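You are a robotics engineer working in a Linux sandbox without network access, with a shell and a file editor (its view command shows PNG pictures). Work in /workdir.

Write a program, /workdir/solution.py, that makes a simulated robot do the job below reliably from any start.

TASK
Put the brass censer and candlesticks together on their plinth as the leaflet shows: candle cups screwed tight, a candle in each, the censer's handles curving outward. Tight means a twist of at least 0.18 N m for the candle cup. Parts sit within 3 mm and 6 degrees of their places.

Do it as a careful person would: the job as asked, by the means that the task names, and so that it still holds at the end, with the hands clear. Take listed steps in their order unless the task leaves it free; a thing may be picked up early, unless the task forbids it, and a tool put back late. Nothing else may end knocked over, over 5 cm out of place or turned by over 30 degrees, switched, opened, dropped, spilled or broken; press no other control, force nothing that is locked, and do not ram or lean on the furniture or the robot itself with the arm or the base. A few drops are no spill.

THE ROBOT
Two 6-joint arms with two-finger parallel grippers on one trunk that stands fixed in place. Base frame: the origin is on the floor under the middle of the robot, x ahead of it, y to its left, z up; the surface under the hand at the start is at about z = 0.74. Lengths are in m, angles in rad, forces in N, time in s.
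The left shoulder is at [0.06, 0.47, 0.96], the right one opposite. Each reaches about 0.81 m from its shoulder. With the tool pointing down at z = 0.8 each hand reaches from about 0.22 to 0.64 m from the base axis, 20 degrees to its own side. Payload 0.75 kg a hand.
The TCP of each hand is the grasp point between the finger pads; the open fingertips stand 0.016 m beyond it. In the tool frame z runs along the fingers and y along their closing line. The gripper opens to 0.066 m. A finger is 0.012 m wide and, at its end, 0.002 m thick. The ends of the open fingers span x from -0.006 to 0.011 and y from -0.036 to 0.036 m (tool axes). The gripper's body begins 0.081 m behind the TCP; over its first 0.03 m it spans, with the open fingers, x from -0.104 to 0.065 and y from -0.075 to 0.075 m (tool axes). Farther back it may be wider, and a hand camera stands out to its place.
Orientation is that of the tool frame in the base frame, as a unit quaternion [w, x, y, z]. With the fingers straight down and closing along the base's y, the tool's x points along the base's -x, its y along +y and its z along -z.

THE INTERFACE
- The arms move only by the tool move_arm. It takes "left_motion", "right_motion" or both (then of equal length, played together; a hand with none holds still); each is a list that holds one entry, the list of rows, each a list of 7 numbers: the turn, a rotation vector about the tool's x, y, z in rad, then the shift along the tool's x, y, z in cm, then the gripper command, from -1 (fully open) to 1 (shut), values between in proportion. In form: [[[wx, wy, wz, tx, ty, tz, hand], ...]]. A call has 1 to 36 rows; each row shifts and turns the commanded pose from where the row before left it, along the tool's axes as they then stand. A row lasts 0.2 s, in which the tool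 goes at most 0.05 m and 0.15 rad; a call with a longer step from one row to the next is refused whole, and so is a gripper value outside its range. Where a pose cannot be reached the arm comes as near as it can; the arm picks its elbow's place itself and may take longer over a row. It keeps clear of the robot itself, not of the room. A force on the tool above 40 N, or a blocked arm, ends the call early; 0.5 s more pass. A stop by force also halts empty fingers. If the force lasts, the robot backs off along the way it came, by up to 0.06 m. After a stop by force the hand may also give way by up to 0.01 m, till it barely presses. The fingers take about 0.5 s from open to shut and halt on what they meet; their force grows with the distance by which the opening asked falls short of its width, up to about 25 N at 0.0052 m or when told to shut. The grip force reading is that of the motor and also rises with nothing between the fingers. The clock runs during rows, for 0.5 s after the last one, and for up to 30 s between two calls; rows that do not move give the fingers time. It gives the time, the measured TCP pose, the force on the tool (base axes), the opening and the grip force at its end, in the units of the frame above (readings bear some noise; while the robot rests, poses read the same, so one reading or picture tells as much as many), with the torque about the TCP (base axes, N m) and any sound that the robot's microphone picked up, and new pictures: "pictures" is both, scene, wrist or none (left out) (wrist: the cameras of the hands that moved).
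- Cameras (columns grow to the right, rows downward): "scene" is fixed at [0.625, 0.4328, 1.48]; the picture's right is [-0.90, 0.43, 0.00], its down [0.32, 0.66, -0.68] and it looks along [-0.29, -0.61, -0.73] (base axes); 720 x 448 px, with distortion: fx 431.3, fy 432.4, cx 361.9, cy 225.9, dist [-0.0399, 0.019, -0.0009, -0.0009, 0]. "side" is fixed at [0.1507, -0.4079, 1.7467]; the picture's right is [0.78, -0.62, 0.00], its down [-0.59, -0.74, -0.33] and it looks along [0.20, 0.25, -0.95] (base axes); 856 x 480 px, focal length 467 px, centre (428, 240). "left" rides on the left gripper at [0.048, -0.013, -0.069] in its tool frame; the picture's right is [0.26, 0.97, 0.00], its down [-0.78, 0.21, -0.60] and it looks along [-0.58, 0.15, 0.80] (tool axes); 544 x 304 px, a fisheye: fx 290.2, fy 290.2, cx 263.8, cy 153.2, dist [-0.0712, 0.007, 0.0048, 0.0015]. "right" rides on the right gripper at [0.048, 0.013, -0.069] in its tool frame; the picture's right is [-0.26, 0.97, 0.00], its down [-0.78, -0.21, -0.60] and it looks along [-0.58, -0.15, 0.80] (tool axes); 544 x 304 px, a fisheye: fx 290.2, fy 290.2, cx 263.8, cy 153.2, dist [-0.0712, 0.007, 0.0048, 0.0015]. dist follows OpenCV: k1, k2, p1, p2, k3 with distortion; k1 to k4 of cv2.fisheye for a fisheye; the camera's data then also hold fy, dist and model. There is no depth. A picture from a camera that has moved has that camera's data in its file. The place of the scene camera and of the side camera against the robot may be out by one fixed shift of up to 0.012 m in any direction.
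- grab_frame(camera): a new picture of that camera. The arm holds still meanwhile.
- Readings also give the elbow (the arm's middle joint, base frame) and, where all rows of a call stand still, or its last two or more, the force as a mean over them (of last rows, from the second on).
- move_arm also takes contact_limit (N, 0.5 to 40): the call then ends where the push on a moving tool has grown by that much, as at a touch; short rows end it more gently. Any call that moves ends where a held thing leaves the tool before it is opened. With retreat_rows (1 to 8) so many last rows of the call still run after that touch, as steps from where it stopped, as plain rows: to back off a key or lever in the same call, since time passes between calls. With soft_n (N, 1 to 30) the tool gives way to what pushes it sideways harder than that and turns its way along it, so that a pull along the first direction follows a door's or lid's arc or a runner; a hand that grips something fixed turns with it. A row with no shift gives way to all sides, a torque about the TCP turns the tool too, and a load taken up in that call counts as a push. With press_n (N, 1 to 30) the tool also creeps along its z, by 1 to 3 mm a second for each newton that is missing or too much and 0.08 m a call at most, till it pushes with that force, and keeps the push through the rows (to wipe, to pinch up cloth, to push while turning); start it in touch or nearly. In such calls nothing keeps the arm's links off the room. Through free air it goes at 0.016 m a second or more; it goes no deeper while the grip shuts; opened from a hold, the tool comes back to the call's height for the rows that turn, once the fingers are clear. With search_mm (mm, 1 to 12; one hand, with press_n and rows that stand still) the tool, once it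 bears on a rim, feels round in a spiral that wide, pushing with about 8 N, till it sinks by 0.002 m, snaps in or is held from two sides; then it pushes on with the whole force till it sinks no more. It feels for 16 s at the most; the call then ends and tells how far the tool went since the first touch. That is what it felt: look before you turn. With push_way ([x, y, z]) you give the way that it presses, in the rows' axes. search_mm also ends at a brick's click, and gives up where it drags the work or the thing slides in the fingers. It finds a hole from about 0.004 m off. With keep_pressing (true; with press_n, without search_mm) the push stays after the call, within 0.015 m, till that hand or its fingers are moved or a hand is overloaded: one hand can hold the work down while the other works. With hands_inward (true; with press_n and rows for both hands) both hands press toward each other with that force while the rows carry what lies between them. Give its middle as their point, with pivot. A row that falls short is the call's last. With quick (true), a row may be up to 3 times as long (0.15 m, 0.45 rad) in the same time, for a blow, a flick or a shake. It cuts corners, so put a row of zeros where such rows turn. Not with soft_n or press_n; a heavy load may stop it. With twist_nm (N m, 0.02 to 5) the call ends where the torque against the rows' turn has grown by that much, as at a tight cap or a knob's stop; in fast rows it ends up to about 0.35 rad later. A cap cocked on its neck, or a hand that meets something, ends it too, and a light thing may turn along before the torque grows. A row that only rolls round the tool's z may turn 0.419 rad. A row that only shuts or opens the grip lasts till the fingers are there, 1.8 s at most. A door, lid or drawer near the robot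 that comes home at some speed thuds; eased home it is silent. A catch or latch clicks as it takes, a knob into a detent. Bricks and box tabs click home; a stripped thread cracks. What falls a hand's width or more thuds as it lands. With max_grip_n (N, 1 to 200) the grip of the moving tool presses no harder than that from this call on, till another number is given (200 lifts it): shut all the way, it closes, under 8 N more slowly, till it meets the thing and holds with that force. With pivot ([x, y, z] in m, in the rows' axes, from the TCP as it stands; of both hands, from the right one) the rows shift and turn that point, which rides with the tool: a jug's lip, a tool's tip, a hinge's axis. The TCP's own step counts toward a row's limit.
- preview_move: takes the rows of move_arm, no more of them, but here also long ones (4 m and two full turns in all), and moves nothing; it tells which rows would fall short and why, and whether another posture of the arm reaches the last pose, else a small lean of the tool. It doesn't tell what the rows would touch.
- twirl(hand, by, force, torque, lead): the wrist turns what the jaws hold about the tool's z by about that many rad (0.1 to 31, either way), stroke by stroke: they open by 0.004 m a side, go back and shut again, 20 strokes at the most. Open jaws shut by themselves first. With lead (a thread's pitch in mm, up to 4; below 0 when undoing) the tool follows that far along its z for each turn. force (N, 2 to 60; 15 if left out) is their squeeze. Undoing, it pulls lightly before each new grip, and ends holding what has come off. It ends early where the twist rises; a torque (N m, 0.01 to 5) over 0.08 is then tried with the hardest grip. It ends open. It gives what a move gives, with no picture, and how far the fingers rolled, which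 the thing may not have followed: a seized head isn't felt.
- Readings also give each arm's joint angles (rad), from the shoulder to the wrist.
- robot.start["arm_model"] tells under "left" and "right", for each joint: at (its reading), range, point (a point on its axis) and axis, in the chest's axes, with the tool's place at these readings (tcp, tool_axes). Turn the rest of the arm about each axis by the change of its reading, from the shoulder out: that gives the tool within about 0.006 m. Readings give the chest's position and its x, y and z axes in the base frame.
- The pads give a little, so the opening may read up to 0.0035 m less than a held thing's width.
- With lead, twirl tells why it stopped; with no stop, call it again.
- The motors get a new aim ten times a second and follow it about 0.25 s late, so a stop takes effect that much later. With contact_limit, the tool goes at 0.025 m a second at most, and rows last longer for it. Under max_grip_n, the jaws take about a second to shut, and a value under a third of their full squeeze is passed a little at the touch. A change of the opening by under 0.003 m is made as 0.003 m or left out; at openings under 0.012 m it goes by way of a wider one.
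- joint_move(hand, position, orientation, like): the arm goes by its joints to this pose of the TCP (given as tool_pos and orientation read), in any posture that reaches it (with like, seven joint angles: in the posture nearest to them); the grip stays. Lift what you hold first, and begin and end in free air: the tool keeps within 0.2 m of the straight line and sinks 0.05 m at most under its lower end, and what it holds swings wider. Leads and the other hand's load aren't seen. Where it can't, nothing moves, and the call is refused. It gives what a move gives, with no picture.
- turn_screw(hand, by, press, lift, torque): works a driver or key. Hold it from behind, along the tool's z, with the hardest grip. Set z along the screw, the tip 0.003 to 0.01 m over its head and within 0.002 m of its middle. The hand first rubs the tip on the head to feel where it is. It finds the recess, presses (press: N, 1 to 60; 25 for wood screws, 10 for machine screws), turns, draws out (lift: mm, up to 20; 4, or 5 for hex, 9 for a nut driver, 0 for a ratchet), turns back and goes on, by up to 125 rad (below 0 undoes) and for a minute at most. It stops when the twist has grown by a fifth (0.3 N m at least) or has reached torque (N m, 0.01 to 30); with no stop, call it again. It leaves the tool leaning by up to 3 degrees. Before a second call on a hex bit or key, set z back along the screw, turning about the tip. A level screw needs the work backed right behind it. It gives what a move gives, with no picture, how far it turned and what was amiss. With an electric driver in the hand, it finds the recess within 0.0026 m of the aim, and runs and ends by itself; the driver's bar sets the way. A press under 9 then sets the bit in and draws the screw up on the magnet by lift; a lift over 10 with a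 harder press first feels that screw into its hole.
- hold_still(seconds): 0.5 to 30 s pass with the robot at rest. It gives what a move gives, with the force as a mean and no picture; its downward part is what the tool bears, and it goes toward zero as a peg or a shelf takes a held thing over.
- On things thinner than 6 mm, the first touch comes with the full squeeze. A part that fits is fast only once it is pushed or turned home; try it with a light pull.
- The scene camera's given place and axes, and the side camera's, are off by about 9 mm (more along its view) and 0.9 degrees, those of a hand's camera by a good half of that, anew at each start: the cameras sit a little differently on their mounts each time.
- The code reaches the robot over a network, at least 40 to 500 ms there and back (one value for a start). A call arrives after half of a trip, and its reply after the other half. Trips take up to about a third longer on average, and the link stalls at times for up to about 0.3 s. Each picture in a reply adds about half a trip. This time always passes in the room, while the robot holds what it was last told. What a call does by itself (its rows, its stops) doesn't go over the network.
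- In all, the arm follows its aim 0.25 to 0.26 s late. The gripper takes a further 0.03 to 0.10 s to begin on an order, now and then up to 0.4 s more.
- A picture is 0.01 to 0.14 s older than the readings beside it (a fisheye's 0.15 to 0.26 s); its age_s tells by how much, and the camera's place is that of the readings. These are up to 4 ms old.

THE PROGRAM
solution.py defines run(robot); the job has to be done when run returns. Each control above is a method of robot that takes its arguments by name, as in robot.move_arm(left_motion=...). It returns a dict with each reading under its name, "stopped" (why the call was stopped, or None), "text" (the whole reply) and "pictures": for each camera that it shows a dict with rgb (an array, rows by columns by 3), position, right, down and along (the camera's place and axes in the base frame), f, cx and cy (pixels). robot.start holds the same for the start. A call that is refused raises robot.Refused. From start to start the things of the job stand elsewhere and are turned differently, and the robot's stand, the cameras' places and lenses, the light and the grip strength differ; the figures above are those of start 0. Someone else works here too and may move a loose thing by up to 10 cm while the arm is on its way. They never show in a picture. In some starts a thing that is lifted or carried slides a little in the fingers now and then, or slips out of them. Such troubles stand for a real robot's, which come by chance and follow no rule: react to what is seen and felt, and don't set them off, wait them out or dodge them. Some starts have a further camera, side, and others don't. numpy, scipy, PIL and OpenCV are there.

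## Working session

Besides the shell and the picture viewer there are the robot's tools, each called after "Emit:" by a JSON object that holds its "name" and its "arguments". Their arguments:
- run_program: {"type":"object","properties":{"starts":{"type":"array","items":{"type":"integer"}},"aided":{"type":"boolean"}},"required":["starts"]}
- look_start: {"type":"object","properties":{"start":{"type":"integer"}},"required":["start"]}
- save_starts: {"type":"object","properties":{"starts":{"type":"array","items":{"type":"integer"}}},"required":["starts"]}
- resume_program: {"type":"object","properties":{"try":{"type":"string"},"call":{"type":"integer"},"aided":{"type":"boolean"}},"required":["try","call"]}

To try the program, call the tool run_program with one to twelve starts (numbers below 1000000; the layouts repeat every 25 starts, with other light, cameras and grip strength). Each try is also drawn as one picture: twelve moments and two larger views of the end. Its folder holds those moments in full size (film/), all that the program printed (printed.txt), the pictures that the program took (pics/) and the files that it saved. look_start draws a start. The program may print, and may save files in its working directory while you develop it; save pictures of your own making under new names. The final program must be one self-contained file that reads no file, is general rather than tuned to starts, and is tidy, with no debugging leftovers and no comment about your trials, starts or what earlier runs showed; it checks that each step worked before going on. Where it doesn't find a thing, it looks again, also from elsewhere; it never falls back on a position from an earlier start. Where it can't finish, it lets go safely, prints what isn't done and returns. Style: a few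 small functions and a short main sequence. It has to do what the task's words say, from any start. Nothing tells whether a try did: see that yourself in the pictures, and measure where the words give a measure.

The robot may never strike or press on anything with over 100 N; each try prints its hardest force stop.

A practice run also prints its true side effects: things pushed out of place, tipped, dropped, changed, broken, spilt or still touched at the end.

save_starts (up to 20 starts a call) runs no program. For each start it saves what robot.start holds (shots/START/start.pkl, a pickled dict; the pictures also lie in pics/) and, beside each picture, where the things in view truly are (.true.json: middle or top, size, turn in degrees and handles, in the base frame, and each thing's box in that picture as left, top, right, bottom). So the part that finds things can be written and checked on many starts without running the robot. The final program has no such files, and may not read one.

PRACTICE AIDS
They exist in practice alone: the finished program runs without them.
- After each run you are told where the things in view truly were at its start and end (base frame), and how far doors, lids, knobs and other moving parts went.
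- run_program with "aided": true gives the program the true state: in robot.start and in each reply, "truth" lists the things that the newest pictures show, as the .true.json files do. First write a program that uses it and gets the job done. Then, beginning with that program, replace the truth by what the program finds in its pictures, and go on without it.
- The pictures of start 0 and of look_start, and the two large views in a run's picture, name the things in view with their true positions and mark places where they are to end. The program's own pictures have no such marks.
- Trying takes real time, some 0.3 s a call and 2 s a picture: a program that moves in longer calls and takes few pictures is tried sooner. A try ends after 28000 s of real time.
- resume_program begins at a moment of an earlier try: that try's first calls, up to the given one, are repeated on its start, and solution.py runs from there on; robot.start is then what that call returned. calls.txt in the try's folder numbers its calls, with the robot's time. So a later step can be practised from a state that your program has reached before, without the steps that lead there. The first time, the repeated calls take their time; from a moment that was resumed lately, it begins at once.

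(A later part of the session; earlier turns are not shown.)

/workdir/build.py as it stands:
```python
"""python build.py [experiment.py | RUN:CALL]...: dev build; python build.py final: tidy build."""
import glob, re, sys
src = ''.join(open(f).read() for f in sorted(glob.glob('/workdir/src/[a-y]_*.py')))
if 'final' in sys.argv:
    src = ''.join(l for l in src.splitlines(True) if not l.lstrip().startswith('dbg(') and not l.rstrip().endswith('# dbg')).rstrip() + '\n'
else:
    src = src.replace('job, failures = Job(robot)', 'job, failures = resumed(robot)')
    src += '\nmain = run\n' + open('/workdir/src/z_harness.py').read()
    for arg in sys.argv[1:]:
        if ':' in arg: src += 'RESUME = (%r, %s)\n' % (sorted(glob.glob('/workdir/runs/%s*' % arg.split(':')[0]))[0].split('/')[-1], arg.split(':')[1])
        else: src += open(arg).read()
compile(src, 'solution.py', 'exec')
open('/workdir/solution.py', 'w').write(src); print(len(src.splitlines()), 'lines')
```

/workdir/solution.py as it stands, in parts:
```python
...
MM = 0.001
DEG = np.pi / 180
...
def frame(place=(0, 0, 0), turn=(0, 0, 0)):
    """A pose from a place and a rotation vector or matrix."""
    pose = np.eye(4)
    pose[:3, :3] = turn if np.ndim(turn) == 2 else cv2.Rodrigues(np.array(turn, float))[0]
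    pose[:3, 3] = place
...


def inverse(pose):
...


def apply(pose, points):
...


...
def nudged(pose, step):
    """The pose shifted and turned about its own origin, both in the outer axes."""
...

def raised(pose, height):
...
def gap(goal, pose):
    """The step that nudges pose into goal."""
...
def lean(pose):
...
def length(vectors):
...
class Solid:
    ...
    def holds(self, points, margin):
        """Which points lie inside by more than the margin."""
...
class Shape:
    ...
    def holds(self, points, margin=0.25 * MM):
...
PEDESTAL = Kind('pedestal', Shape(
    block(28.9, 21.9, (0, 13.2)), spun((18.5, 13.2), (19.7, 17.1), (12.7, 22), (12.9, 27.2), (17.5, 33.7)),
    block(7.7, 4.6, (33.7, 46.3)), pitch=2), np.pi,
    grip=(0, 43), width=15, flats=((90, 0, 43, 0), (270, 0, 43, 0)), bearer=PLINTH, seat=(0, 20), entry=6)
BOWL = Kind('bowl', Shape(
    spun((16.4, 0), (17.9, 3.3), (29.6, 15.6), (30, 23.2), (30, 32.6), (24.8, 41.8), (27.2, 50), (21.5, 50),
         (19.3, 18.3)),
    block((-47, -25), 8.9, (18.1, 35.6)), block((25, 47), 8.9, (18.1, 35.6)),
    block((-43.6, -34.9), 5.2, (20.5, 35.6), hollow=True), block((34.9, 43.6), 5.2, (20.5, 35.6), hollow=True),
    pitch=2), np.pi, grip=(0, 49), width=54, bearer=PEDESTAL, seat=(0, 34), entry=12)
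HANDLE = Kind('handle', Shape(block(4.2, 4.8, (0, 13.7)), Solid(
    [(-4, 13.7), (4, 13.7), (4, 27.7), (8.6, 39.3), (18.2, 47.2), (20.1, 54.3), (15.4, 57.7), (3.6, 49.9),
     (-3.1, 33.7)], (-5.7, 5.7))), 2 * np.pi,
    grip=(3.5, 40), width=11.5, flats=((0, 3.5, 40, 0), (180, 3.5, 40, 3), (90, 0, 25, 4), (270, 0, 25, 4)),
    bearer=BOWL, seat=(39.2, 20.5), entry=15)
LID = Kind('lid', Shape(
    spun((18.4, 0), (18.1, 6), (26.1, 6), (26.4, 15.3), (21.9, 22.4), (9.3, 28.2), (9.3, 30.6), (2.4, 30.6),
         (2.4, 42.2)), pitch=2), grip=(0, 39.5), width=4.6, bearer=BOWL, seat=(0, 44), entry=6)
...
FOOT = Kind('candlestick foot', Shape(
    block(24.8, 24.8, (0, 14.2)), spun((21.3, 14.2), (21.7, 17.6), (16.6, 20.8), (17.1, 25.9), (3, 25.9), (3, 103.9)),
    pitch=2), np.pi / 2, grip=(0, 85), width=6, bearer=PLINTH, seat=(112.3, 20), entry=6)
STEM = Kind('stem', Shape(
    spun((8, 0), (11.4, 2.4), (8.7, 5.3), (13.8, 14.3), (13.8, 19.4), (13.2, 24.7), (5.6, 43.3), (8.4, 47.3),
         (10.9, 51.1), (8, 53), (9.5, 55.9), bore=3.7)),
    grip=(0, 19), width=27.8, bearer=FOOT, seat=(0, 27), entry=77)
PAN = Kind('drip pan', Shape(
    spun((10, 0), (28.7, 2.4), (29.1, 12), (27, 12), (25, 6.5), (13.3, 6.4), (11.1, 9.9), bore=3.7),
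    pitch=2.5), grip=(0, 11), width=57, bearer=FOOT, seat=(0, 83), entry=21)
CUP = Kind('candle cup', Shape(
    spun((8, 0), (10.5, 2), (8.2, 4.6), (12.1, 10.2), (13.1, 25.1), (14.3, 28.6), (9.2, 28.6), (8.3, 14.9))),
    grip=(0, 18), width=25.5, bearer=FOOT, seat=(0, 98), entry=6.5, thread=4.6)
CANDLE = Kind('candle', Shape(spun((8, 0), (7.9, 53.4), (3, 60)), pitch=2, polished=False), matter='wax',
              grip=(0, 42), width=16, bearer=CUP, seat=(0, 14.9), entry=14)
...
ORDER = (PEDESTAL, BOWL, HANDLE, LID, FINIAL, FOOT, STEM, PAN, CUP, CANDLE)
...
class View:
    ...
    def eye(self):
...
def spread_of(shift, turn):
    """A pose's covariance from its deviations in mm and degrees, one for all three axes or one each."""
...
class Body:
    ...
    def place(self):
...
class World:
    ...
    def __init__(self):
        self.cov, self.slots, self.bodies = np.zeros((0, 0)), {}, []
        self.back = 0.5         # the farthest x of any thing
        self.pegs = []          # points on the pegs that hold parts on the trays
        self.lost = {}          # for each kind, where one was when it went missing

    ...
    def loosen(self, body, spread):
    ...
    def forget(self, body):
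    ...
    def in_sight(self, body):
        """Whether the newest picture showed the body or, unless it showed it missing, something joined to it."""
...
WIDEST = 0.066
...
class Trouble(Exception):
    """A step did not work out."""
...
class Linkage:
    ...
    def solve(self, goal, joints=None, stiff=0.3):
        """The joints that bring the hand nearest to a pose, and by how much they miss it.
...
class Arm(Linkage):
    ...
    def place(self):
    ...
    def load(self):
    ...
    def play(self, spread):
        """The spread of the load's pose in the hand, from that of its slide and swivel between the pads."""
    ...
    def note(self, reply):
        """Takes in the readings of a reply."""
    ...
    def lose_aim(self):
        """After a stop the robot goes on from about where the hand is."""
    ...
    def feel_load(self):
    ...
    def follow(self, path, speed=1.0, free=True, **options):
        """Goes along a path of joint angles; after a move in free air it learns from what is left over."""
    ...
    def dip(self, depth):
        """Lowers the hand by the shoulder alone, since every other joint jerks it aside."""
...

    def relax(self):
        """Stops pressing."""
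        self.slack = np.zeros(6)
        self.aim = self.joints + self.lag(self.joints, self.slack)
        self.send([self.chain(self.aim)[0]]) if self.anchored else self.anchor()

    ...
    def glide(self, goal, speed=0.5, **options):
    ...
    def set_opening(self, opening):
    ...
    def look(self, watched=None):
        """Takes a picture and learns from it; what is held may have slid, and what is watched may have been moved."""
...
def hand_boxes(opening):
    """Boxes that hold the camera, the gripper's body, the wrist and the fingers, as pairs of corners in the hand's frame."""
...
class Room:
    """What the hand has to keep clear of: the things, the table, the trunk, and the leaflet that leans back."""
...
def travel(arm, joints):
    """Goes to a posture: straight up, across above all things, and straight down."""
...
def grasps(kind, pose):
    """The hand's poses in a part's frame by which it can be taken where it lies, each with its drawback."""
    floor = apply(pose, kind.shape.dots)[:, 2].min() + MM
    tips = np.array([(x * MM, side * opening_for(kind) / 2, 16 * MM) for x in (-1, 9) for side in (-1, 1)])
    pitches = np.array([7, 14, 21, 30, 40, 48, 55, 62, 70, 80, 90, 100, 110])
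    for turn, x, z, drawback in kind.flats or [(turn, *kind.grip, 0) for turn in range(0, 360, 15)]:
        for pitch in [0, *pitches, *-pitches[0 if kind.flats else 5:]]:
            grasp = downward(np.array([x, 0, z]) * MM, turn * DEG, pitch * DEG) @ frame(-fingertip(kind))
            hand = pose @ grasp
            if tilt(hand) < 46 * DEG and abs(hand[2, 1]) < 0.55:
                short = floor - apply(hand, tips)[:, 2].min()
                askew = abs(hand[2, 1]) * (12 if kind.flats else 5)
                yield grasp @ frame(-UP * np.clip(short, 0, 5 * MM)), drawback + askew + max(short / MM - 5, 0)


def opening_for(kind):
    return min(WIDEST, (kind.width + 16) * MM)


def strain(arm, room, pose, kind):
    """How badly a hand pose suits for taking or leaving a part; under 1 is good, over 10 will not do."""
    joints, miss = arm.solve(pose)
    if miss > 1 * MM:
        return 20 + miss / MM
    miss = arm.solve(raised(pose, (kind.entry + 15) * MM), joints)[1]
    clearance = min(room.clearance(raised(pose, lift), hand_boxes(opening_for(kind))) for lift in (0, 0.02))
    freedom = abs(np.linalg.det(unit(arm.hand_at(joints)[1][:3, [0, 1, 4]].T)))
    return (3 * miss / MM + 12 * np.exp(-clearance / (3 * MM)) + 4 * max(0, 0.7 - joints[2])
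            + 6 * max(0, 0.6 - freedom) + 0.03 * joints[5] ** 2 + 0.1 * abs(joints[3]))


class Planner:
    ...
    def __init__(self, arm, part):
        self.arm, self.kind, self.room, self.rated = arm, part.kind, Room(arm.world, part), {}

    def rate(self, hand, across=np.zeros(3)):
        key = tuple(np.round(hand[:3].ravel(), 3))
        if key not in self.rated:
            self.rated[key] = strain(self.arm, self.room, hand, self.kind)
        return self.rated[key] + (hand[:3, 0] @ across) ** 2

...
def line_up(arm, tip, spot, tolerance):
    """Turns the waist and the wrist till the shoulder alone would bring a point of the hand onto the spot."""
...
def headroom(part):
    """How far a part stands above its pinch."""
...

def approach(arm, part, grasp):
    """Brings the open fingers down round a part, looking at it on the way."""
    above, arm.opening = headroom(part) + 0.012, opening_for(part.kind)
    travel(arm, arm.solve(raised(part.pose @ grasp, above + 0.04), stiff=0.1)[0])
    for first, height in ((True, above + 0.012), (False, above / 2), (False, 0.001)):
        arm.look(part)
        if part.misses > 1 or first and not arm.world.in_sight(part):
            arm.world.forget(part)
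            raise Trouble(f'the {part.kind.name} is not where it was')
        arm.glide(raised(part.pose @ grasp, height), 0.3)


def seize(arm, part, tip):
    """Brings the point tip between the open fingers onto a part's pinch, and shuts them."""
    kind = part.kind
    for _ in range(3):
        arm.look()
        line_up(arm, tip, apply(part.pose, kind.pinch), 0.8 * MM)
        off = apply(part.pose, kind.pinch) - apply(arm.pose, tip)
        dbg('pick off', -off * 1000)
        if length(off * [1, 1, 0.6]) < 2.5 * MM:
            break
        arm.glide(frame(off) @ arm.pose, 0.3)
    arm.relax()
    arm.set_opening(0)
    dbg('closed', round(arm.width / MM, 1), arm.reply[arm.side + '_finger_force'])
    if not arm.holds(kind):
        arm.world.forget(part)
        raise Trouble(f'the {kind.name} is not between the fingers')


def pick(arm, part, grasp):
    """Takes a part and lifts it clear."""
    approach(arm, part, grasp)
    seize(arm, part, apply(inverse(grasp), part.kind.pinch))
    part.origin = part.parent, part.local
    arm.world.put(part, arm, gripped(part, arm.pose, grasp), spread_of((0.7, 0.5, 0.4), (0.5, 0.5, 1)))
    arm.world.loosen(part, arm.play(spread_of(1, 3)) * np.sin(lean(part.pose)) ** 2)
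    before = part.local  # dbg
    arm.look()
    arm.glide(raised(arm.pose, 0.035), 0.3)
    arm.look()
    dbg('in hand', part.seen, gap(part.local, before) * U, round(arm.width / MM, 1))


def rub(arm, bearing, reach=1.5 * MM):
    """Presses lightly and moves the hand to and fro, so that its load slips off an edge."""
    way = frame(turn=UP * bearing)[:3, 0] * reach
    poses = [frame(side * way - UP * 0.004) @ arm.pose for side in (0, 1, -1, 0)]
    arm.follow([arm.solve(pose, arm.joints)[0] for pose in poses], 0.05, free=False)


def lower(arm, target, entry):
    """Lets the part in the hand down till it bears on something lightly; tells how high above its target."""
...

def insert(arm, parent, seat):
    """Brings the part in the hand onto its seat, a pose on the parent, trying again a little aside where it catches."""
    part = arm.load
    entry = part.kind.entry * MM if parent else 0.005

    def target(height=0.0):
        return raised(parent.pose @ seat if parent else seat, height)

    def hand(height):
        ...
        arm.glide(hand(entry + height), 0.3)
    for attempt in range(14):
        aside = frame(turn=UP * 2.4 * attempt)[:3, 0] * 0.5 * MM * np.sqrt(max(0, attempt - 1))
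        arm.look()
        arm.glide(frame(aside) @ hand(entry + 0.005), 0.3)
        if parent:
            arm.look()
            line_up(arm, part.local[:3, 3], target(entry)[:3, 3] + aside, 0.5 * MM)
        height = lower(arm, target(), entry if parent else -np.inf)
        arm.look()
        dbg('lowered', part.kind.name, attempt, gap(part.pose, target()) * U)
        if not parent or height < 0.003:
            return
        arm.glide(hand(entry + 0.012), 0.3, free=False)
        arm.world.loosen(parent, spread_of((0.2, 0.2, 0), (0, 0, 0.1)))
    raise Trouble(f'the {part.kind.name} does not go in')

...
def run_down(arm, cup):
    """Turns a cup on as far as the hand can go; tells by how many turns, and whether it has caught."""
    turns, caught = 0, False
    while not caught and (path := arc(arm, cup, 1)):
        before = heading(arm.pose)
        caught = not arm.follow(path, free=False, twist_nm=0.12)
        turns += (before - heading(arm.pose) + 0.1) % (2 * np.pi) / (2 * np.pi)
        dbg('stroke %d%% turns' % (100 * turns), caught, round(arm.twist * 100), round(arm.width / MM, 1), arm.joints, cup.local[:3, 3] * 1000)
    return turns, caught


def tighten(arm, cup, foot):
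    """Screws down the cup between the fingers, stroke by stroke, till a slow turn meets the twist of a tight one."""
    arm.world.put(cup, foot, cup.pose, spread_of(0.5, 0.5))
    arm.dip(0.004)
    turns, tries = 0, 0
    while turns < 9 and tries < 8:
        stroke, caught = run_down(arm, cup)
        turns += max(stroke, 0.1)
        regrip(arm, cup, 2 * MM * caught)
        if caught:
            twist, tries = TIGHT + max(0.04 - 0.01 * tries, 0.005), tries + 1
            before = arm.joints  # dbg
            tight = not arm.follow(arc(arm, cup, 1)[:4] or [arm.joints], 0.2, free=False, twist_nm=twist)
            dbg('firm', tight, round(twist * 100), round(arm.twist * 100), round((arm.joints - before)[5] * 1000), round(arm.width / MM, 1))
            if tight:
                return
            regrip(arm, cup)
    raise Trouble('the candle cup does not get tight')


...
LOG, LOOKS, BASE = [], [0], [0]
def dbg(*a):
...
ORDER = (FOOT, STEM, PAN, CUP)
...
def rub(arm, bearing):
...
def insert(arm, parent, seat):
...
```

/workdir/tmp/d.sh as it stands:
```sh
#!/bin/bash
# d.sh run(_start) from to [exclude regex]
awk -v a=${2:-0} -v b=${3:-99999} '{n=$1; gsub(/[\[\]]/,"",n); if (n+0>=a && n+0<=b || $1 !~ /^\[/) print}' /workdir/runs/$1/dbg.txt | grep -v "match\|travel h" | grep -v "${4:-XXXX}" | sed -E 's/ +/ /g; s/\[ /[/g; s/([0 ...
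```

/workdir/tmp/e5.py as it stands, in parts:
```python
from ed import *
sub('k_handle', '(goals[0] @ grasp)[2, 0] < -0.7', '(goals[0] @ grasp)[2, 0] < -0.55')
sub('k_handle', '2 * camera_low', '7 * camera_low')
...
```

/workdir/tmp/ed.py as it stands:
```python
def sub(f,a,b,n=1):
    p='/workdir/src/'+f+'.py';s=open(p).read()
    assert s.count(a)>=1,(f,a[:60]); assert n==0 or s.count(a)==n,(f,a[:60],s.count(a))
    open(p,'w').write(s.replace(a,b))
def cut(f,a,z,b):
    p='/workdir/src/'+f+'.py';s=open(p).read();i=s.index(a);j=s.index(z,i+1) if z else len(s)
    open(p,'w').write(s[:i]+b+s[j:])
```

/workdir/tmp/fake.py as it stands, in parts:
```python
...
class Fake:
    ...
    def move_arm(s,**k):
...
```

```bash
cd /workdir; grep "lowered candle cup\|TROUBLE\|in hand" runs/020_start111/dbg.txt | sed -E 's/ +/ /g' | awk -F'[][]' '$2>1300 && $2<1850' | cut -c1-75 | sed 's/lowered candle cup//' | paste - - | head -24; tmp/d.sh 020_start104 640 740 "line\|down\|look" | cut -c1-100
```

```text
[1321] in hand True [ 0.08 -0.05 -0.43 0.09 0.52 0. ] 24.4	[1336]  0 [-0.11 0.93 2.72 0.78 0.26 -0.12]
[1359] in hand True [ 0.13 -0.05 0.09 0.26 0.04 -0.01] 25.2	[1377]  0 [ 0.02 0.55 5.46 -0.42 1.15 0.06]
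[1393]  1 [-0.57 -0.08 5.36 -0.13 0.99 0. ]	[1404]  2 [ 1.12 -0.97 5.2 0.08 0.58 0.12]
[1414]  3 [-0.06 1.06 5.1 -1.04 1.11 0.18]	[1427]  4 [-0.56 -0.15 5.11 -0.21 0.62 0.41]
[1439]  5 [ 1.01 -0.53 4.89 -0.06 0.45 0.04]	[1449]  6 [-0.83 1.83 5.24 -0.34 0.56 0.14]
[1462]  7 [-0.07 -1.43 4.94 -0.29 0.42 0.01]	[1476]  8 [ 1.03 0.48 5.24 -0.41 0.77 0.05]
[1487]  9 [-1.13 0.59 5.29 -0.29 0.3 -0.12]	[1499]  10 [ 1.18 -1.74 5.27 -0.2 0.38 0.15]
[1510]  11 [ 0.24 0.84 5.42 -0.49 0.92 -0.36]	[1522]  12 [-0.99 -1.11 5.62 -0.22 0.74 0.02]
[1538]  13 [ 3.28 -1.12 5.43 -0.4 0.27 0.26]	[1539] TROUBLE the candle cup does not go in
[1556]  0 [-1.23 -1.92 1.04 -0.21 0.31 -0.13]	[1577] in hand True [-0.12 0.04 0.12 0.08 0.05 -0. ] 25.2
[1595]  0 [ 0.29 -0.17 6.01 -0.13 0.71 0.05]	[1608]  1 [ 0.02 -0.2 6.1 -0.06 0.53 -0.12]
[1621]  2 [ 1.09 -0.65 6.16 0.24 0.24 0.18]	[1636]  3 [ 0.87 -0.68 6.27 -0.35 0.34 0.28]
[1646]  4 [-0.92 0.13 6.32 -0.19 0.52 0.19]	[1658]  5 [ 2.02 -0.63 6.3 -0.09 0.1 0.05]
[1669]  6 [ 0.39 1.08 6.48 -0.02 0.43 -0.2 ]	[1679]  7 [-0.3 -0.72 6.58 -0.21 0.52 0.31]
[1690]  8 [ 0.73 -0.31 6.55 0.06 0.41 0.14]	[1705]  9 [-0.13 0.59 6.58 -0.09 0.27 -0.39]
[1716]  10 [ 2.31 -0.87 6.59 0.07 -0.4 0.24]	[1729]  11 [ 0.22 1.07 6.56 -0.21 0.72 -0.52]
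[1742]  12 [-1.28 0.5 6.52 -0.3 0.39 0.18]	[1753]  13 [ 2.57 -0.69 6.56 0.07 0.01 -0.05]
[1754] TROUBLE the candle cup does not go in	[1771]  0 [-1.75 -3.77 -0.08 -0.91 0.26 -0.04]
[1792] in hand True [ 0.02 -0.11 -0.19 0.48 0.23 -0.01] 25.2	[1813]  0 [ 1.45 -0.52 6.4 -0.42 0.5 0.09]
[1823]  1 [ 0.17 0.75 6.57 -0.29 0.62 0.24]	[1834]  2 [ 0.61 -0.39 6.59 -0.29 0.63 -0.01]
[1845]  3 [ 0.45 0.41 6.64 -0.05 0.42 -0.01]	
[642] lowered candlestick foot 0 [-1.3 0.4 5.8 0.2 -0.4 0.0]
[655] lowered candlestick foot 1 [1.4 -0.6 7.6 -0.0 -0.0 -0.2]
[669] lowered candlestick foot 2 [3.3 0.8 7.9 0.0 -0.8 0.4]
[684] lowered candlestick foot 3 [1.1 0.4 7.1 -0.5 -0.1 -0.1]
[701] lowered candlestick foot 4 [1.5 1.2 7.4 -0.0 -0.8 0.2]
[712] lowered candlestick foot 5 [3.0 0.2 8.0 0.2 -0.2 -0.0]
[731] lowered candlestick foot 6 [-0.6 0.6 6.4 -0.1 -0.0 0.1]
[735] left candlestick foot True [-1.0 0.4 4.9] 0.3
[735] TROUBLE the candlestick foot does not sit in its place
[735] state saved candlestick foot
[735] plan right candlestick foot pitch 0 strain 0.6
```

```bash
cd /workdir; cat > tmp/p1.py <<'E'
from ed import *
cut('k_handle', 'def rub(', 'def insert(', '''def lower(arm, target, entry, searches):
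    """Lets the part in the hand down till it bears on something lightly; tells how high above its target.

    Where it catches too high, the hand may feel round for the way on, so many times at the most.
    """
    part, stalls, axis = arm.load, 0, None
    while (height := part.place[2] - target[2, 3]) > -0.006 and (stalls < 2 or searches and height > 0.004):
        depth = 0.004 + 0.0015 * stalls
        if stalls >= 2:
            arm.feel_round()
            searches, axis = searches - 1, None
        elif height > entry - 0.003 or height < 0.004:
            arm.dip(depth)
        else:
            axis = frame(part.place, target[:3, :3]) if axis is None else axis
            arm.glide(raised(axis, part.place[2] - depth - axis[2, 3]) @ inverse(part.local), 0.2, free=False)
        stalls = stalls + 1 if height - (part.place[2] - target[2, 3]) < 0.001 else 0
        dbg('  down', stalls, searches, gap(part.pose, target) * U)
    arm.relax()
    arm.world.loosen(part, arm.play(spread_of((0.2, 0.1, 0.2), (0.1, 0.5, 0.2))))
    return height


''')
sub('k_handle', "lower(arm, target(), entry if parent else -np.inf)", "lower(arm, target(), entry if parent else -np.inf, 2 if parent and parent.kind is FOOT else 0)")
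sub('g_arm', '''    def relax(self):''', '''    def feel_round(self):
        """Presses the load down and seeks in a small spiral till it sinks."""
        motion = {self.side + '_motion': [[[0] * 6 + [1]] * 2]}
        self.note(self.robot.move_arm(**motion, press_n=4, search_mm=2.5, push_way=(-self.read[2, :3]).tolist()))
        dbg('SEARCH', self.load.kind.name, [v for k, v in self.reply.items() if 'first touch' in k])
        self.lose_aim()
        self.feel_load()

    def relax(self):''')
cut('k_handle', 'def approach(', 'def seize(', '''def approach(arm, part, grasp):
    """Brings the open fingers down round a part, looking at it on the way."""
    above, arm.opening, sighted = headroom(part) + 0.012, opening_for(part.kind, part.pose), False
    travel(arm, arm.solve(raised(part.pose @ grasp, above + 0.04), stiff=0.1)[0])
    for height in (above + 0.012, above / 2, 0.001):
        arm.look(part)
        sighted = sighted or arm.world.in_sight(part)
        if part.misses > 1 or height < above and not sighted:
            arm.world.forget(part)
            raise Trouble(f'the {part.kind.name} is not where it was')
        arm.glide(raised(part.pose @ grasp, height), 0.3)


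''')
sub('k_handle', '''def opening_for(kind):
    return min(WIDEST, (kind.width + 16) * MM)''', '''def opening_for(kind, pose=np.eye(4)):
    """How wide the fingers go round a part; one that has fallen over may lie close to other things."""
    return min(WIDEST, (kind.width + (16 if lean(pose) < 30 * DEG else 10)) * MM)''')
sub('k_handle', "side * opening_for(kind) / 2", "side * opening_for(kind, pose) / 2")
sub('k_handle', "def strain(arm, room, pose, kind):", "def strain(arm, room, pose, kind, boxes):")
sub('k_handle', "hand_boxes(opening_for(kind))) for lift", "boxes) for lift")
sub('k_handle', "    freedom = abs(", "    balks = sum(length(gap(pose, balk) * np.repeat([1, 0.05], 3)) < 0.018 for balk in arm.world.balks)\n    freedom = abs(")
sub('k_handle', "+ 0.03 * joints[5] ** 2 + 0.1 * abs(joints[3]))", "+ 0.03 * joints[5] ** 2 + 0.1 * abs(joints[3]) + 3 * balks)")
sub('k_handle', "Room(arm.world, part), {}\n", "Room(arm.world, part), {}\n        self.boxes = hand_boxes(opening_for(part.kind, part.pose))\n")
sub('k_handle', "strain(self.arm, self.room, hand, self.kind)", "strain(self.arm, self.room, hand, self.kind, self.boxes)")
sub('f_world', "        self.lost = {} ", "        self.balks = []         # poses in which a hand failed to take a part\n        self.lost = {} ")
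cut('k_handle', 'def seize(', 'def pick(', '''def seize(arm, part, tip):
    """Brings the point tip between the open fingers onto a part's pinch, and shuts them unless they are held off."""
    kind = part.kind
    for last in (False, False, True):
        arm.look()
        if apply(arm.pose, tip)[2] - apply(part.pose, kind.pinch)[2] < 5 * MM:
            line_up(arm, tip, apply(part.pose, kind.pinch), 0.8 * MM)
        off = apply(part.pose, kind.pinch) - apply(arm.pose, tip)
        dbg('pick off', -off * 1000)
        if last or length(off * [1, 1, 0.6]) < 2.5 * MM:
            break
        arm.glide(frame(off) @ arm.pose, 0.3)
    arm.relax()
    if off[2] > -6 * MM:
        arm.set_opening(0)
    dbg('closed', round(arm.width / MM, 1), arm.reply[arm.side + '_finger_force'])
    if not arm.holds(kind):
        arm.world.balks.append(arm.pose)
        arm.world.forget(part)
        raise Trouble(f'the {kind.name} is not between the fingers')


''')
sub('l_screw', "caught = not arm.follow(path, free=False, twist_nm=0.12)", "caught = not arm.follow(path, 0.5, free=False, twist_nm=0.1)")
sub('l_screw', "TIGHT + max(0.04 - 0.01 * tries, 0.005), tries + 1", "TIGHT + np.clip(0.05 - 0.01 * tries, 0.01, 0.04), tries + 1")
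E
cd tmp; python p1.py; cd ..; cat > tmp/drop.py <<'E'
# practice only: lets parts fall on purpose
_pick, DROPPED, JOB = pick, [], []
def pick(arm, part, grasp):
    standing = lean(part.pose) < .2
    _pick(arm, part, grasp)
    rng = np.random.default_rng(int(abs(arm.robot.start['left_tool_pos'][0] * 1e4) + abs(arm.robot.start['right_tool_pos'][1] * 1e4)))
    picks = {rng.choice([PEDESTAL, BOWL, HANDLE, LID, FOOT, PAN]), *rng.choice([STEM, CUP, CANDLE], 2, replace=False)}
    when = rng.integers(0, 4, 20)[ORDER.index(part.kind)] % (4 if part.kind in (FOOT, PAN, STEM, CUP, CANDLE) else 2 if part.kind is HANDLE else 1)
    DROPPED.append(part.kind)
    if part.kind in picks and DROPPED.count(part.kind) == when + 1:
        rng = np.random.default_rng(len(LOG))
        arm.glide(nudged(arm.pose, np.r_[rng.normal(size=2) * .002, rng.uniform(0, .02), rng.normal(size=2) * .04, 0]), .5)
        dbg('PRACTICE DROP', part.kind.name)
        arm.set_opening(opening_for(part.kind))
E
python build.py tmp/drop.py; cat tmp/fake.py | head -20; python -m pyflakes solution.py 2>&1 | head
```

```text
2003 lines
# perfect-tracking stand-in without pictures, for smoke tests
import os,sys,pickle,numpy as np
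os.makedirs('/tmp/fake',exist_ok=True);os.chdir('/tmp/fake');os.system('rm -f *')
G={};exec(compile(open('/workdir/solution.py').read(),'solution.py','exec'),G)
class Fake:
    class Refused(Exception): pass
    def __init__(s,n):
        s.start=pickle.load(open(f'/workdir/shots/{n}/start.pkl','rb'));s.r=dict(s.start);s.L={h:G['Linkage'](s.start,h) for h in('left','right')};s.C={h:l.chain(l.joints)[0] for h,l in s.L.items()}
    def out(s,h):
        l=s.L[h];l.joints,m=l.solve(s.C[h],l.joints);T=l.chain(l.joints)[0];*x,w=G['Rotation'].from_matrix(T[:3,:3]).as_quat()
        s.r=dict(s.r,**{h+'_tool_pos':T[:3,3].round(4),h+'_orientation':np.round([w,*x],3),h+'_joint angles':np.insert(l.joints,2,0).round(3)});return s.r
    def move_arm(s,**k):
        for h in s.L:
            if h+'_motion' in k:
                assert 0<len(k[h+'_motion'][0])<=36
                for r in k[h+'_motion'][0]:
                    assert np.linalg.norm(r[:3])<=.15 and np.linalg.norm(r[3:6])<=5 and abs(r[6])<=1
                    s.C[h]=s.C[h]@G['frame'](np.array(r[3:6])/100,r[:3]);s.r[h+'_gripper_width']=(1-r[6])*.033;o=s.out(h)
        return o
    def joint_move(s,hand,position,orientation,like=None):
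python3.13: No module named pyflakes
```

Emit:
{"name": "run_program", "arguments": {"starts": [116,117,118,119,120,121,122,123]}}

```text
start 116: the program ran to its end; ended at 1929 s after 1030 calls; force stops 0; side effects: none; picture: runs/026_start116/film.png
truly, at the start (base frame, m): rosewood plinth middle [0.44, -0.195, 0.753], turned 147.0 degrees; candlestick foot middle [0.325, 0.165, 0.796], turned -90.0 degrees; candlestick stem middle [0.5, 0.19, 0.772], turned -90.0 degrees; drip pan middle [0.408, 0.165, 0.75], turned -90.0 degrees; red candle middle [0.548, 0.14, 0.777], turned -90.0 degrees; candlestick foot middle [0.325, 0.055, 0.796], turned -90.0 degrees; candlestick stem middle [0.5, 0.03, 0.772], turned -90.0 degrees; drip pan middle [0.408, 0.055, 0.75], turned -90.0 degrees; red candle middle [0.548, 0.08, 0.777], turned -90.0 degrees; censer pedestal middle [0.33, -0.455, 0.767], turned -90.0 degrees; censer bowl middle [0.4, -0.55, 0.769], turned -90.0 degrees; censer handle middle [0.42, -0.448, 0.776], turned -90.0 degrees; censer handle middle [0.48, -0.448, 0.776], turned -90.0 degrees; censer lid middle [0.484, -0.589, 0.765], turned -178.0 degrees; lotus bud finial middle [0.337, -0.612, 0.76], turned 80.0 degrees; candle cup middle [0.485, 0.135, 0.758], turned -90.0 degrees
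truly, at the end (base frame, m): rosewood plinth middle [0.44, -0.195, 0.753], turned 147.0 degrees; candlestick foot middle [0.533, -0.256, 0.812], turned 147.0 degrees; candlestick stem middle [0.533, -0.256, 0.815], turned 94.0 degrees; drip pan middle [0.406, 0.167, 0.75], turned -90.0 degrees; red candle middle [0.546, 0.141, 0.777], turned -90.0 degrees; candlestick foot middle [0.346, -0.134, 0.812], turned -123.0 degrees; candlestick stem middle [0.347, -0.135, 0.815], turned -114.0 degrees; drip pan middle [0.346, -0.134, 0.849], turned 101.0 degrees; red candle middle [0.546, 0.081, 0.777], turned -90.0 degrees; censer pedestal middle [0.44, -0.196, 0.783], turned -33.0 degrees; censer bowl middle [0.44, -0.196, 0.819], turned -36.0 degrees; censer handle middle [0.401, -0.168, 0.844], turned 144.0 degrees; censer handle middle [0.479, -0.224, 0.844], turned -36.0 degrees; censer lid middle [0.44, -0.197, 0.859], turned -126.0 degrees; lotus bud finial middle [0.439, -0.197, 0.885], turned 151.0 degrees; candle cup middle [0.483, 0.136, 0.758], turned -90.0 degrees
[732] the stem has left the fingers
[1005] the drip pan has left the fingers
[1026] cannot reach the drip pan or its place
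[1026] cannot reach the drip pan or its place
[1026] cannot reach the drip pan or its place
[1030] Not done: drip pan, candle cup, candle
[1030] real 1873 s, cpu 94 s, calls 1030

start 117: the program ran to its end; ended at 3008 s after 1654 calls; force stops 0; side effects: none; picture: runs/026_start117/film.png
truly, at the start (base frame, m): rosewood plinth middle [0.424, -0.211, 0.753], turned 52.0 degrees; candlestick foot middle [0.325, 0.165, 0.796], turned -90.0 degrees; candlestick stem middle [0.5, 0.19, 0.772], turned -90.0 degrees; drip pan middle [0.408, 0.165, 0.75], turned -90.0 degrees; red candle middle [0.548, 0.14, 0.777], turned -90.0 degrees; candlestick foot middle [0.325, 0.055, 0.796], turned -90.0 degrees; candlestick stem middle [0.5, 0.03, 0.772], turned -90.0 degrees; drip pan middle [0.408, 0.055, 0.75], turned -90.0 degrees; red candle middle [0.548, 0.08, 0.777], turned -90.0 degrees; censer pedestal middle [0.334, -0.464, 0.767], turned -90.0 degrees; censer bowl middle [0.396, -0.586, 0.769], turned 53.0 degrees; censer handle middle [0.423, -0.456, 0.776], turned -90.0 degrees; censer handle middle [0.483, -0.456, 0.776], turned -90.0 degrees; censer lid middle [0.507, -0.523, 0.765], turned -148.0 degrees; lotus bud finial middle [0.301, -0.56, 0.76], turned -152.0 degrees; candle cup middle [0.485, 0.135, 0.758], turned -90.0 degrees
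truly, at the end (base frame, m): rosewood plinth middle [0.425, -0.211, 0.753], turned 52.0 degrees; candlestick foot middle [0.357, -0.299, 0.812], turned 142.0 degrees; candlestick stem middle [0.356, -0.3, 0.815], turned -90.0 degrees; drip pan middle [0.356, -0.3, 0.849], turned -160.0 degrees; red candle middle [0.357, -0.299, 0.898], turned 82.0 degrees; candlestick foot middle [0.493, -0.122, 0.812], turned -39.0 degrees; candlestick stem middle [0.494, -0.122, 0.815], turned 149.0 degrees; drip pan middle [0.493, -0.122, 0.849], turned -160.0 degrees; red candle middle [0.493, -0.123, 0.898], turned -123.0 degrees; censer pedestal middle [0.425, -0.211, 0.783], turned -128.0 degrees; censer bowl middle [0.425, -0.211, 0.819], turned 53.0 degrees; censer handle middle [0.454, -0.173, 0.844], turned 53.0 degrees; censer handle middle [0.396, -0.249, 0.844], turned -127.0 degrees; censer lid middle [0.424, -0.21, 0.859], turned -108.0 degrees; lotus bud finial middle [0.424, -0.21, 0.885], turned -105.0 degrees; candle cup middle [0.357, -0.299, 0.867], turned -166.0 degrees
[128] the pedestal has left the fingers
[774] the stem has left the fingers
[1067] the candle cup has left the fingers
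[1654] real 3574 s, cpu 124 s, calls 1654

start 118: the program ran to its end; ended at 3038 s after 1664 calls; force stops 0; side effects: none; picture: runs/026_start118/film.png
truly, at the start (base frame, m): rosewood plinth middle [0.418, -0.233, 0.753], turned -37.0 degrees; candlestick foot middle [0.275, 0.115, 0.796], turned -90.0 degrees; candlestick stem middle [0.45, 0.14, 0.772], turned -90.0 degrees; drip pan middle [0.358, 0.115, 0.75], turned -90.0 degrees; red candle middle [0.498, 0.09, 0.777], turned -90.0 degrees; candlestick foot middle [0.275, 0.005, 0.796], turned -90.0 degrees; candlestick stem middle [0.45, -0.02, 0.772], turned -90.0 degrees; drip pan middle [0.358, 0.005, 0.75], turned -90.0 degrees; red candle middle [0.498, 0.03, 0.777], turned -90.0 degrees; censer pedestal middle [0.28, -0.505, 0.767], turned -90.0 degrees; censer bowl middle [0.367, -0.632, 0.769], turned 179.0 degrees; censer handle middle [0.37, -0.498, 0.776], turned -90.0 degrees; censer handle middle [0.43, -0.498, 0.776], turned -90.0 degrees; censer lid middle [0.455, -0.6, 0.765], turned -90.0 degrees; lotus bud finial middle [0.455, -0.666, 0.76], turned 80.0 degrees; candle cup middle [0.435, 0.085, 0.758], turned -90.0 degrees
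truly, at the end (base frame, m): rosewood plinth middle [0.419, -0.233, 0.753], turned -37.0 degrees; candlestick foot middle [0.508, -0.3, 0.812], turned -128.0 degrees; candlestick stem middle [0.508, -0.3, 0.815], turned -1.0 degrees; drip pan middle [0.508, -0.3, 0.849], turned -144.0 degrees; red candle middle [0.508, -0.3, 0.898], turned -113.0 degrees; candlestick foot middle [0.329, -0.165, 0.812], turned -38.0 degrees; candlestick stem middle [0.329, -0.166, 0.815], turned -119.0 degrees; drip pan middle [0.329, -0.166, 0.849], turned -39.0 degrees; red candle middle [0.329, -0.165, 0.898], turned -68.0 degrees; censer pedestal middle [0.419, -0.233, 0.783], turned -37.0 degrees; censer bowl middle [0.419, -0.233, 0.819], turned -35.0 degrees; censer handle middle [0.457, -0.261, 0.844], turned -35.0 degrees; censer handle middle [0.379, -0.206, 0.844], turned 145.0 degrees; censer lid middle [0.418, -0.234, 0.859], turned -39.0 degrees; lotus bud finial middle [0.418, -0.234, 0.885], turned 112.0 degrees; candle cup middle [0.508, -0.3, 0.867], turned -176.0 degrees
[277] the handle has left the fingers
[1091] the candle cup has left the fingers
[1476] the candle has left the fingers
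[1664] real 3582 s, cpu 110 s, calls 1664

start 119: the program ran to its end; ended at 2083 s after 1240 calls; force stops 0; side effects: none; picture: runs/026_start119/film.png
truly, at the start (base frame, m): rosewood plinth middle [0.339, -0.187, 0.753], turned -91.0 degrees; candlestick foot middle [0.325, 0.165, 0.796], turned -90.0 degrees; candlestick stem middle [0.5, 0.19, 0.772], turned -90.0 degrees; drip pan middle [0.408, 0.165, 0.75], turned -90.0 degrees; red candle middle [0.548, 0.14, 0.777], turned -90.0 degrees; candlestick foot middle [0.325, 0.055, 0.796], turned -90.0 degrees; candlestick stem middle [0.5, 0.03, 0.772], turned -90.0 degrees; drip pan middle [0.408, 0.055, 0.75], turned -90.0 degrees; red candle middle [0.548, 0.08, 0.777], turned -90.0 degrees; censer pedestal middle [0.529, -0.468, 0.767], turned -87.0 degrees; censer bowl middle [0.398, -0.566, 0.769], turned -7.0 degrees; censer handle middle [0.42, -0.448, 0.776], turned -90.0 degrees; censer handle middle [0.48, -0.448, 0.776], turned -90.0 degrees; censer lid middle [0.505, -0.55, 0.765], turned -90.0 degrees; lotus bud finial middle [0.304, -0.53, 0.76], turned 0.0 degrees; candle cup middle [0.485, 0.135, 0.758], turned -90.0 degrees
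truly, at the end (base frame, m): rosewood plinth middle [0.338, -0.188, 0.753], turned -91.0 degrees; candlestick foot middle [0.336, -0.3, 0.812], turned -1.0 degrees; candlestick stem middle [0.335, -0.3, 0.815], turned -20.0 degrees; drip pan middle [0.315, 0.006, 0.757], turned 60.0 degrees; red candle middle [0.546, 0.141, 0.777], turned -89.0 degrees; candlestick foot middle [0.341, -0.075, 0.812], turned 89.0 degrees; candlestick stem middle [0.341, -0.075, 0.815], turned -174.0 degrees; drip pan middle [0.341, -0.076, 0.849], turned -166.0 degrees; red candle middle [0.546, 0.081, 0.777], turned -89.0 degrees; censer pedestal middle [0.338, -0.188, 0.783], turned -91.0 degrees; censer bowl middle [0.338, -0.189, 0.819], turned 91.0 degrees; censer handle middle [0.338, -0.236, 0.844], turned -89.0 degrees; censer handle middle [0.337, -0.141, 0.844], turned 91.0 degrees; censer lid middle [0.337, -0.189, 0.859], turned -31.0 degrees; lotus bud finial middle [0.337, -0.19, 0.885], turned 15.0 degrees; candle cup middle [0.483, 0.135, 0.758], turned -89.0 degrees
[169] cannot find the plinth
[218] the pedestal has left the fingers
[742] the stem has left the fingers
[846] the stem has left the fingers
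[885] the stem has left the fingers
[968] the stem has left the fingers
[1208] the drip pan has left the fingers
[1236] cannot reach the drip pan or its place
[1236] cannot reach the drip pan or its place
[1236] cannot reach the drip pan or its place
[1240] Not done: drip pan, candle cup, candle
[1240] real 1881 s, cpu 116 s, calls 1240

start 120: the program ran to its end; ended at 3208 s after 1649 calls; force stops 0; side effects: none; picture: runs/026_start120/film.png
truly, at the start (base frame, m): rosewood plinth middle [0.439, -0.257, 0.753], turned 105.0 degrees; candlestick foot middle [0.275, 0.115, 0.796], turned -90.0 degrees; candlestick stem middle [0.45, 0.14, 0.772], turned -90.0 degrees; drip pan middle [0.358, 0.115, 0.75], turned -90.0 degrees; red candle middle [0.498, 0.09, 0.777], turned -90.0 degrees; candlestick foot middle [0.275, 0.005, 0.796], turned -90.0 degrees; candlestick stem middle [0.45, -0.02, 0.772], turned -90.0 degrees; drip pan middle [0.358, 0.005, 0.75], turned -90.0 degrees; red candle middle [0.498, 0.03, 0.777], turned -90.0 degrees; censer pedestal middle [0.28, -0.505, 0.767], turned -90.0 degrees; censer bowl middle [0.35, -0.6, 0.769], turned -90.0 degrees; censer handle middle [0.37, -0.498, 0.776], turned -90.0 degrees; censer handle middle [0.43, -0.498, 0.776], turned -90.0 degrees; censer lid middle [0.445, -0.57, 0.765], turned -99.0 degrees; lotus bud finial middle [0.285, -0.643, 0.76], turned -103.0 degrees; candle cup middle [0.435, 0.085, 0.758], turned -90.0 degrees
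truly, at the end (base frame, m): rosewood plinth middle [0.439, -0.257, 0.753], turned 105.0 degrees; candlestick foot middle [0.467, -0.365, 0.812], turned -166.0 degrees; candlestick stem middle [0.467, -0.365, 0.815], turned -39.0 degrees; drip pan middle [0.467, -0.365, 0.849], turned 173.0 degrees; red candle middle [0.467, -0.365, 0.898], turned -151.0 degrees; candlestick foot middle [0.411, -0.148, 0.812], turned -76.0 degrees; candlestick stem middle [0.411, -0.148, 0.815], turned -54.0 degrees; drip pan middle [0.411, -0.148, 0.849], turned -76.0 degrees; red candle middle [0.41, -0.149, 0.898], turned -106.0 degrees; censer pedestal middle [0.439, -0.257, 0.783], turned -75.0 degrees; censer bowl middle [0.438, -0.257, 0.819], turned -76.0 degrees; censer handle middle [0.427, -0.211, 0.844], turned 104.0 degrees; censer handle middle [0.449, -0.304, 0.844], turned -76.0 degrees; censer lid middle [0.437, -0.257, 0.859], turned -56.0 degrees; lotus bud finial middle [0.437, -0.257, 0.885], turned -15.0 degrees; candle cup middle [0.467, -0.365, 0.867], turned 39.0 degrees
[498] the candlestick foot has left the fingers
[708] the stem has left the fingers
[1244] the candle cup has left the fingers
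[1649] real 3843 s, cpu 145 s, calls 1649

start 121: the program ran to its end; ended at 3266 s after 1487 calls; force stops 0; side effects: none; picture: runs/026_start121/film.png
truly, at the start (base frame, m): rosewood plinth middle [0.471, -0.197, 0.753], turned -44.0 degrees; candlestick foot middle [0.325, 0.165, 0.796], turned -90.0 degrees; candlestick stem middle [0.5, 0.19, 0.772], turned -90.0 degrees; drip pan middle [0.408, 0.165, 0.75], turned -90.0 degrees; red candle middle [0.548, 0.14, 0.777], turned -90.0 degrees; candlestick foot middle [0.325, 0.055, 0.796], turned -90.0 degrees; candlestick stem middle [0.5, 0.03, 0.772], turned -90.0 degrees; drip pan middle [0.408, 0.055, 0.75], turned -90.0 degrees; red candle middle [0.548, 0.08, 0.777], turned -90.0 degrees; censer pedestal middle [0.306, -0.502, 0.767], turned 170.0 degrees; censer bowl middle [0.384, -0.553, 0.769], turned -95.0 degrees; censer handle middle [0.412, -0.453, 0.776], turned -95.0 degrees; censer handle middle [0.472, -0.459, 0.776], turned -95.0 degrees; censer lid middle [0.496, -0.604, 0.765], turned 89.0 degrees; lotus bud finial middle [0.304, -0.595, 0.76], turned -48.0 degrees; candle cup middle [0.485, 0.135, 0.758], turned -90.0 degrees
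truly, at the end (base frame, m): rosewood plinth middle [0.471, -0.196, 0.753], turned -44.0 degrees; candlestick foot middle [0.551, -0.275, 0.812], turned 134.0 degrees; candlestick stem middle [0.551, -0.275, 0.815], turned 7.0 degrees; drip pan middle [0.552, -0.275, 0.849], turned -167.0 degrees; red candle middle [0.547, 0.141, 0.777], turned -90.0 degrees; candlestick foot middle [0.391, -0.118, 0.812], turned 45.0 degrees; candlestick stem middle [0.391, -0.119, 0.815], turned -126.0 degrees; drip pan middle [0.391, -0.119, 0.849], turned -32.0 degrees; red candle middle [0.67, 0.032, 0.748], turned -37.0 degrees; censer pedestal middle [0.471, -0.196, 0.783], turned 136.0 degrees; censer bowl middle [0.47, -0.197, 0.819], turned -46.0 degrees; censer handle middle [0.437, -0.163, 0.844], turned 134.0 degrees; censer handle middle [0.504, -0.231, 0.844], turned -46.0 degrees; censer lid middle [0.47, -0.197, 0.859], turned 151.0 degrees; lotus bud finial middle [0.469, -0.198, 0.885], turned 28.0 degrees; candle cup middle [0.551, -0.275, 0.867], turned 178.0 degrees
[396] the candlestick foot has left the fingers
[1045] the candle cup has left the fingers
[1236] the right arm was stopped in row 30 (right hand): the held thing left the tool; the comman
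[1462] the candle has left the fingers
[1483] cannot reach the candle or its place
[1483] cannot reach the candle or its place
[1483] cannot reach the candle or its place
[1487] Not done: candle
[1487] real 3831 s, cpu 144 s, calls 1487

start 122: the program ran to its end; ended at 2436 s after 1154 calls; force stops 0; side effects: none; picture: runs/026_start122/film.png
truly, at the start (base frame, m): rosewood plinth middle [0.365, -0.191, 0.753], turned -75.0 degrees; candlestick foot middle [0.32, 0.181, 0.796], turned -91.0 degrees; candlestick stem middle [0.495, 0.202, 0.772], turned -91.0 degrees; drip pan middle [0.403, 0.179, 0.75], turned -91.0 degrees; red candle middle [0.542, 0.151, 0.777], turned -91.0 degrees; candlestick foot middle [0.317, 0.071, 0.796], turned -91.0 degrees; candlestick stem middle [0.492, 0.042, 0.772], turned -91.0 degrees; drip pan middle [0.4, 0.069, 0.75], turned -91.0 degrees; red candle middle [0.541, 0.091, 0.777], turned -91.0 degrees; censer pedestal middle [0.329, -0.464, 0.767], turned -88.0 degrees; censer bowl middle [0.406, -0.586, 0.769], turned -60.0 degrees; censer handle middle [0.418, -0.454, 0.776], turned -88.0 degrees; censer handle middle [0.478, -0.452, 0.776], turned -88.0 degrees; censer lid middle [0.507, -0.553, 0.765], turned -88.0 degrees; lotus bud finial middle [0.327, -0.6, 0.76], turned -158.0 degrees; candle cup middle [0.479, 0.147, 0.758], turned -91.0 degrees
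truly, at the end (base frame, m): rosewood plinth middle [0.365, -0.191, 0.753], turned -75.0 degrees; candlestick foot middle [0.393, -0.299, 0.812], turned -165.0 degrees; candlestick stem middle [0.393, -0.299, 0.815], turned -23.0 degrees; drip pan middle [0.407, 0.182, 0.757], turned -93.0 degrees; red candle middle [0.54, 0.154, 0.777], turned -92.0 degrees; candlestick foot middle [0.336, -0.084, 0.812], turned -75.0 degrees; candlestick stem middle [0.336, -0.084, 0.815], turned -159.0 degrees; drip pan middle [0.336, -0.084, 0.849], turned -89.0 degrees; red candle middle [0.537, 0.094, 0.777], turned -92.0 degrees; censer pedestal middle [0.365, -0.192, 0.783], turned -75.0 degrees; censer bowl middle [0.365, -0.191, 0.819], turned -77.0 degrees; censer handle middle [0.353, -0.145, 0.844], turned 103.0 degrees; censer handle middle [0.375, -0.238, 0.844], turned -77.0 degrees; censer lid middle [0.364, -0.191, 0.859], turned -30.0 degrees; lotus bud finial middle [0.364, -0.19, 0.885], turned -86.0 degrees; candle cup middle [0.476, 0.151, 0.758], turned -92.0 degrees
[674] the stem has left the fingers
[817] the stem has left the fingers
[853] the stem is not where it was
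[1032] the drip pan has left the fingers
[1129] the drip pan has left the fingers
[1150] cannot reach the drip pan or its place
[1150] cannot reach the drip pan or its place
[1150] cannot reach the drip pan or its place
[1154] Not done: drip pan, candle cup, candle
[1154] real 2289 s, cpu 136 s, calls 1154

start 123: the program ran to its end; ended at 3576 s after 1681 calls; force stops 0; side effects: none; picture: runs/026_start123/film.png
truly, at the start (base frame, m): rosewood plinth middle [0.456, -0.224, 0.753], turned 7.0 degrees; candlestick foot middle [0.325, 0.165, 0.796], turned -90.0 degrees; candlestick stem middle [0.5, 0.19, 0.772], turned -90.0 degrees; drip pan middle [0.408, 0.165, 0.75], turned -90.0 degrees; red candle middle [0.548, 0.14, 0.777], turned -90.0 degrees; candlestick foot middle [0.325, 0.055, 0.796], turned -90.0 degrees; candlestick stem middle [0.5, 0.03, 0.772], turned -90.0 degrees; drip pan middle [0.408, 0.055, 0.75], turned -90.0 degrees; red candle middle [0.548, 0.08, 0.777], turned -90.0 degrees; censer pedestal middle [0.283, -0.471, 0.767], turned -93.0 degrees; censer bowl middle [0.348, -0.569, 0.769], turned 78.0 degrees; censer handle middle [0.399, -0.456, 0.776], turned -96.0 degrees; censer handle middle [0.459, -0.462, 0.776], turned -96.0 degrees; censer lid middle [0.445, -0.564, 0.765], turned 48.0 degrees; lotus bud finial middle [0.335, -0.49, 0.76], turned 62.0 degrees; candle cup middle [0.485, 0.135, 0.758], turned -90.0 degrees
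truly, at the end (base frame, m): rosewood plinth middle [0.457, -0.224, 0.753], turned 7.0 degrees; candlestick foot middle [0.345, -0.237, 0.812], turned -84.0 degrees; candlestick stem middle [0.345, -0.237, 0.815], turned -122.0 degrees; drip pan middle [0.345, -0.237, 0.849], turned -158.0 degrees; red candle middle [0.546, 0.142, 0.777], turned -90.0 degrees; candlestick foot middle [0.568, -0.211, 0.812], turned 96.0 degrees; candlestick stem middle [0.567, -0.211, 0.815], turned 22.0 degrees; drip pan middle [0.567, -0.211, 0.849], turned 137.0 degrees; red candle middle [0.265, -0.056, 0.77], turned -105.0 degrees; censer pedestal middle [0.456, -0.224, 0.783], turned 7.0 degrees; censer bowl middle [0.456, -0.225, 0.819], turned -174.0 degrees; censer handle middle [0.408, -0.23, 0.844], turned -174.0 degrees; censer handle middle [0.503, -0.22, 0.844], turned 6.0 degrees; censer lid middle [0.456, -0.225, 0.859], turned 113.0 degrees; lotus bud finial middle [0.456, -0.225, 0.885], turned 70.0 degrees; candle cup middle [0.345, -0.237, 0.867], turned -69.0 degrees
[127] the pedestal has left the fingers
[909] the drip pan has left the fingers
[1272] the candle cup has left the fingers
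[1338] the candle cup is not where it was
[1599] the candle has left the fingers
[1677] cannot reach the candle or its place
[1677] cannot reach the candle or its place
[1677] cannot reach the candle or its place
[1681] Not done: candle
[1681] real 3983 s, cpu 140 s, calls 1681
```

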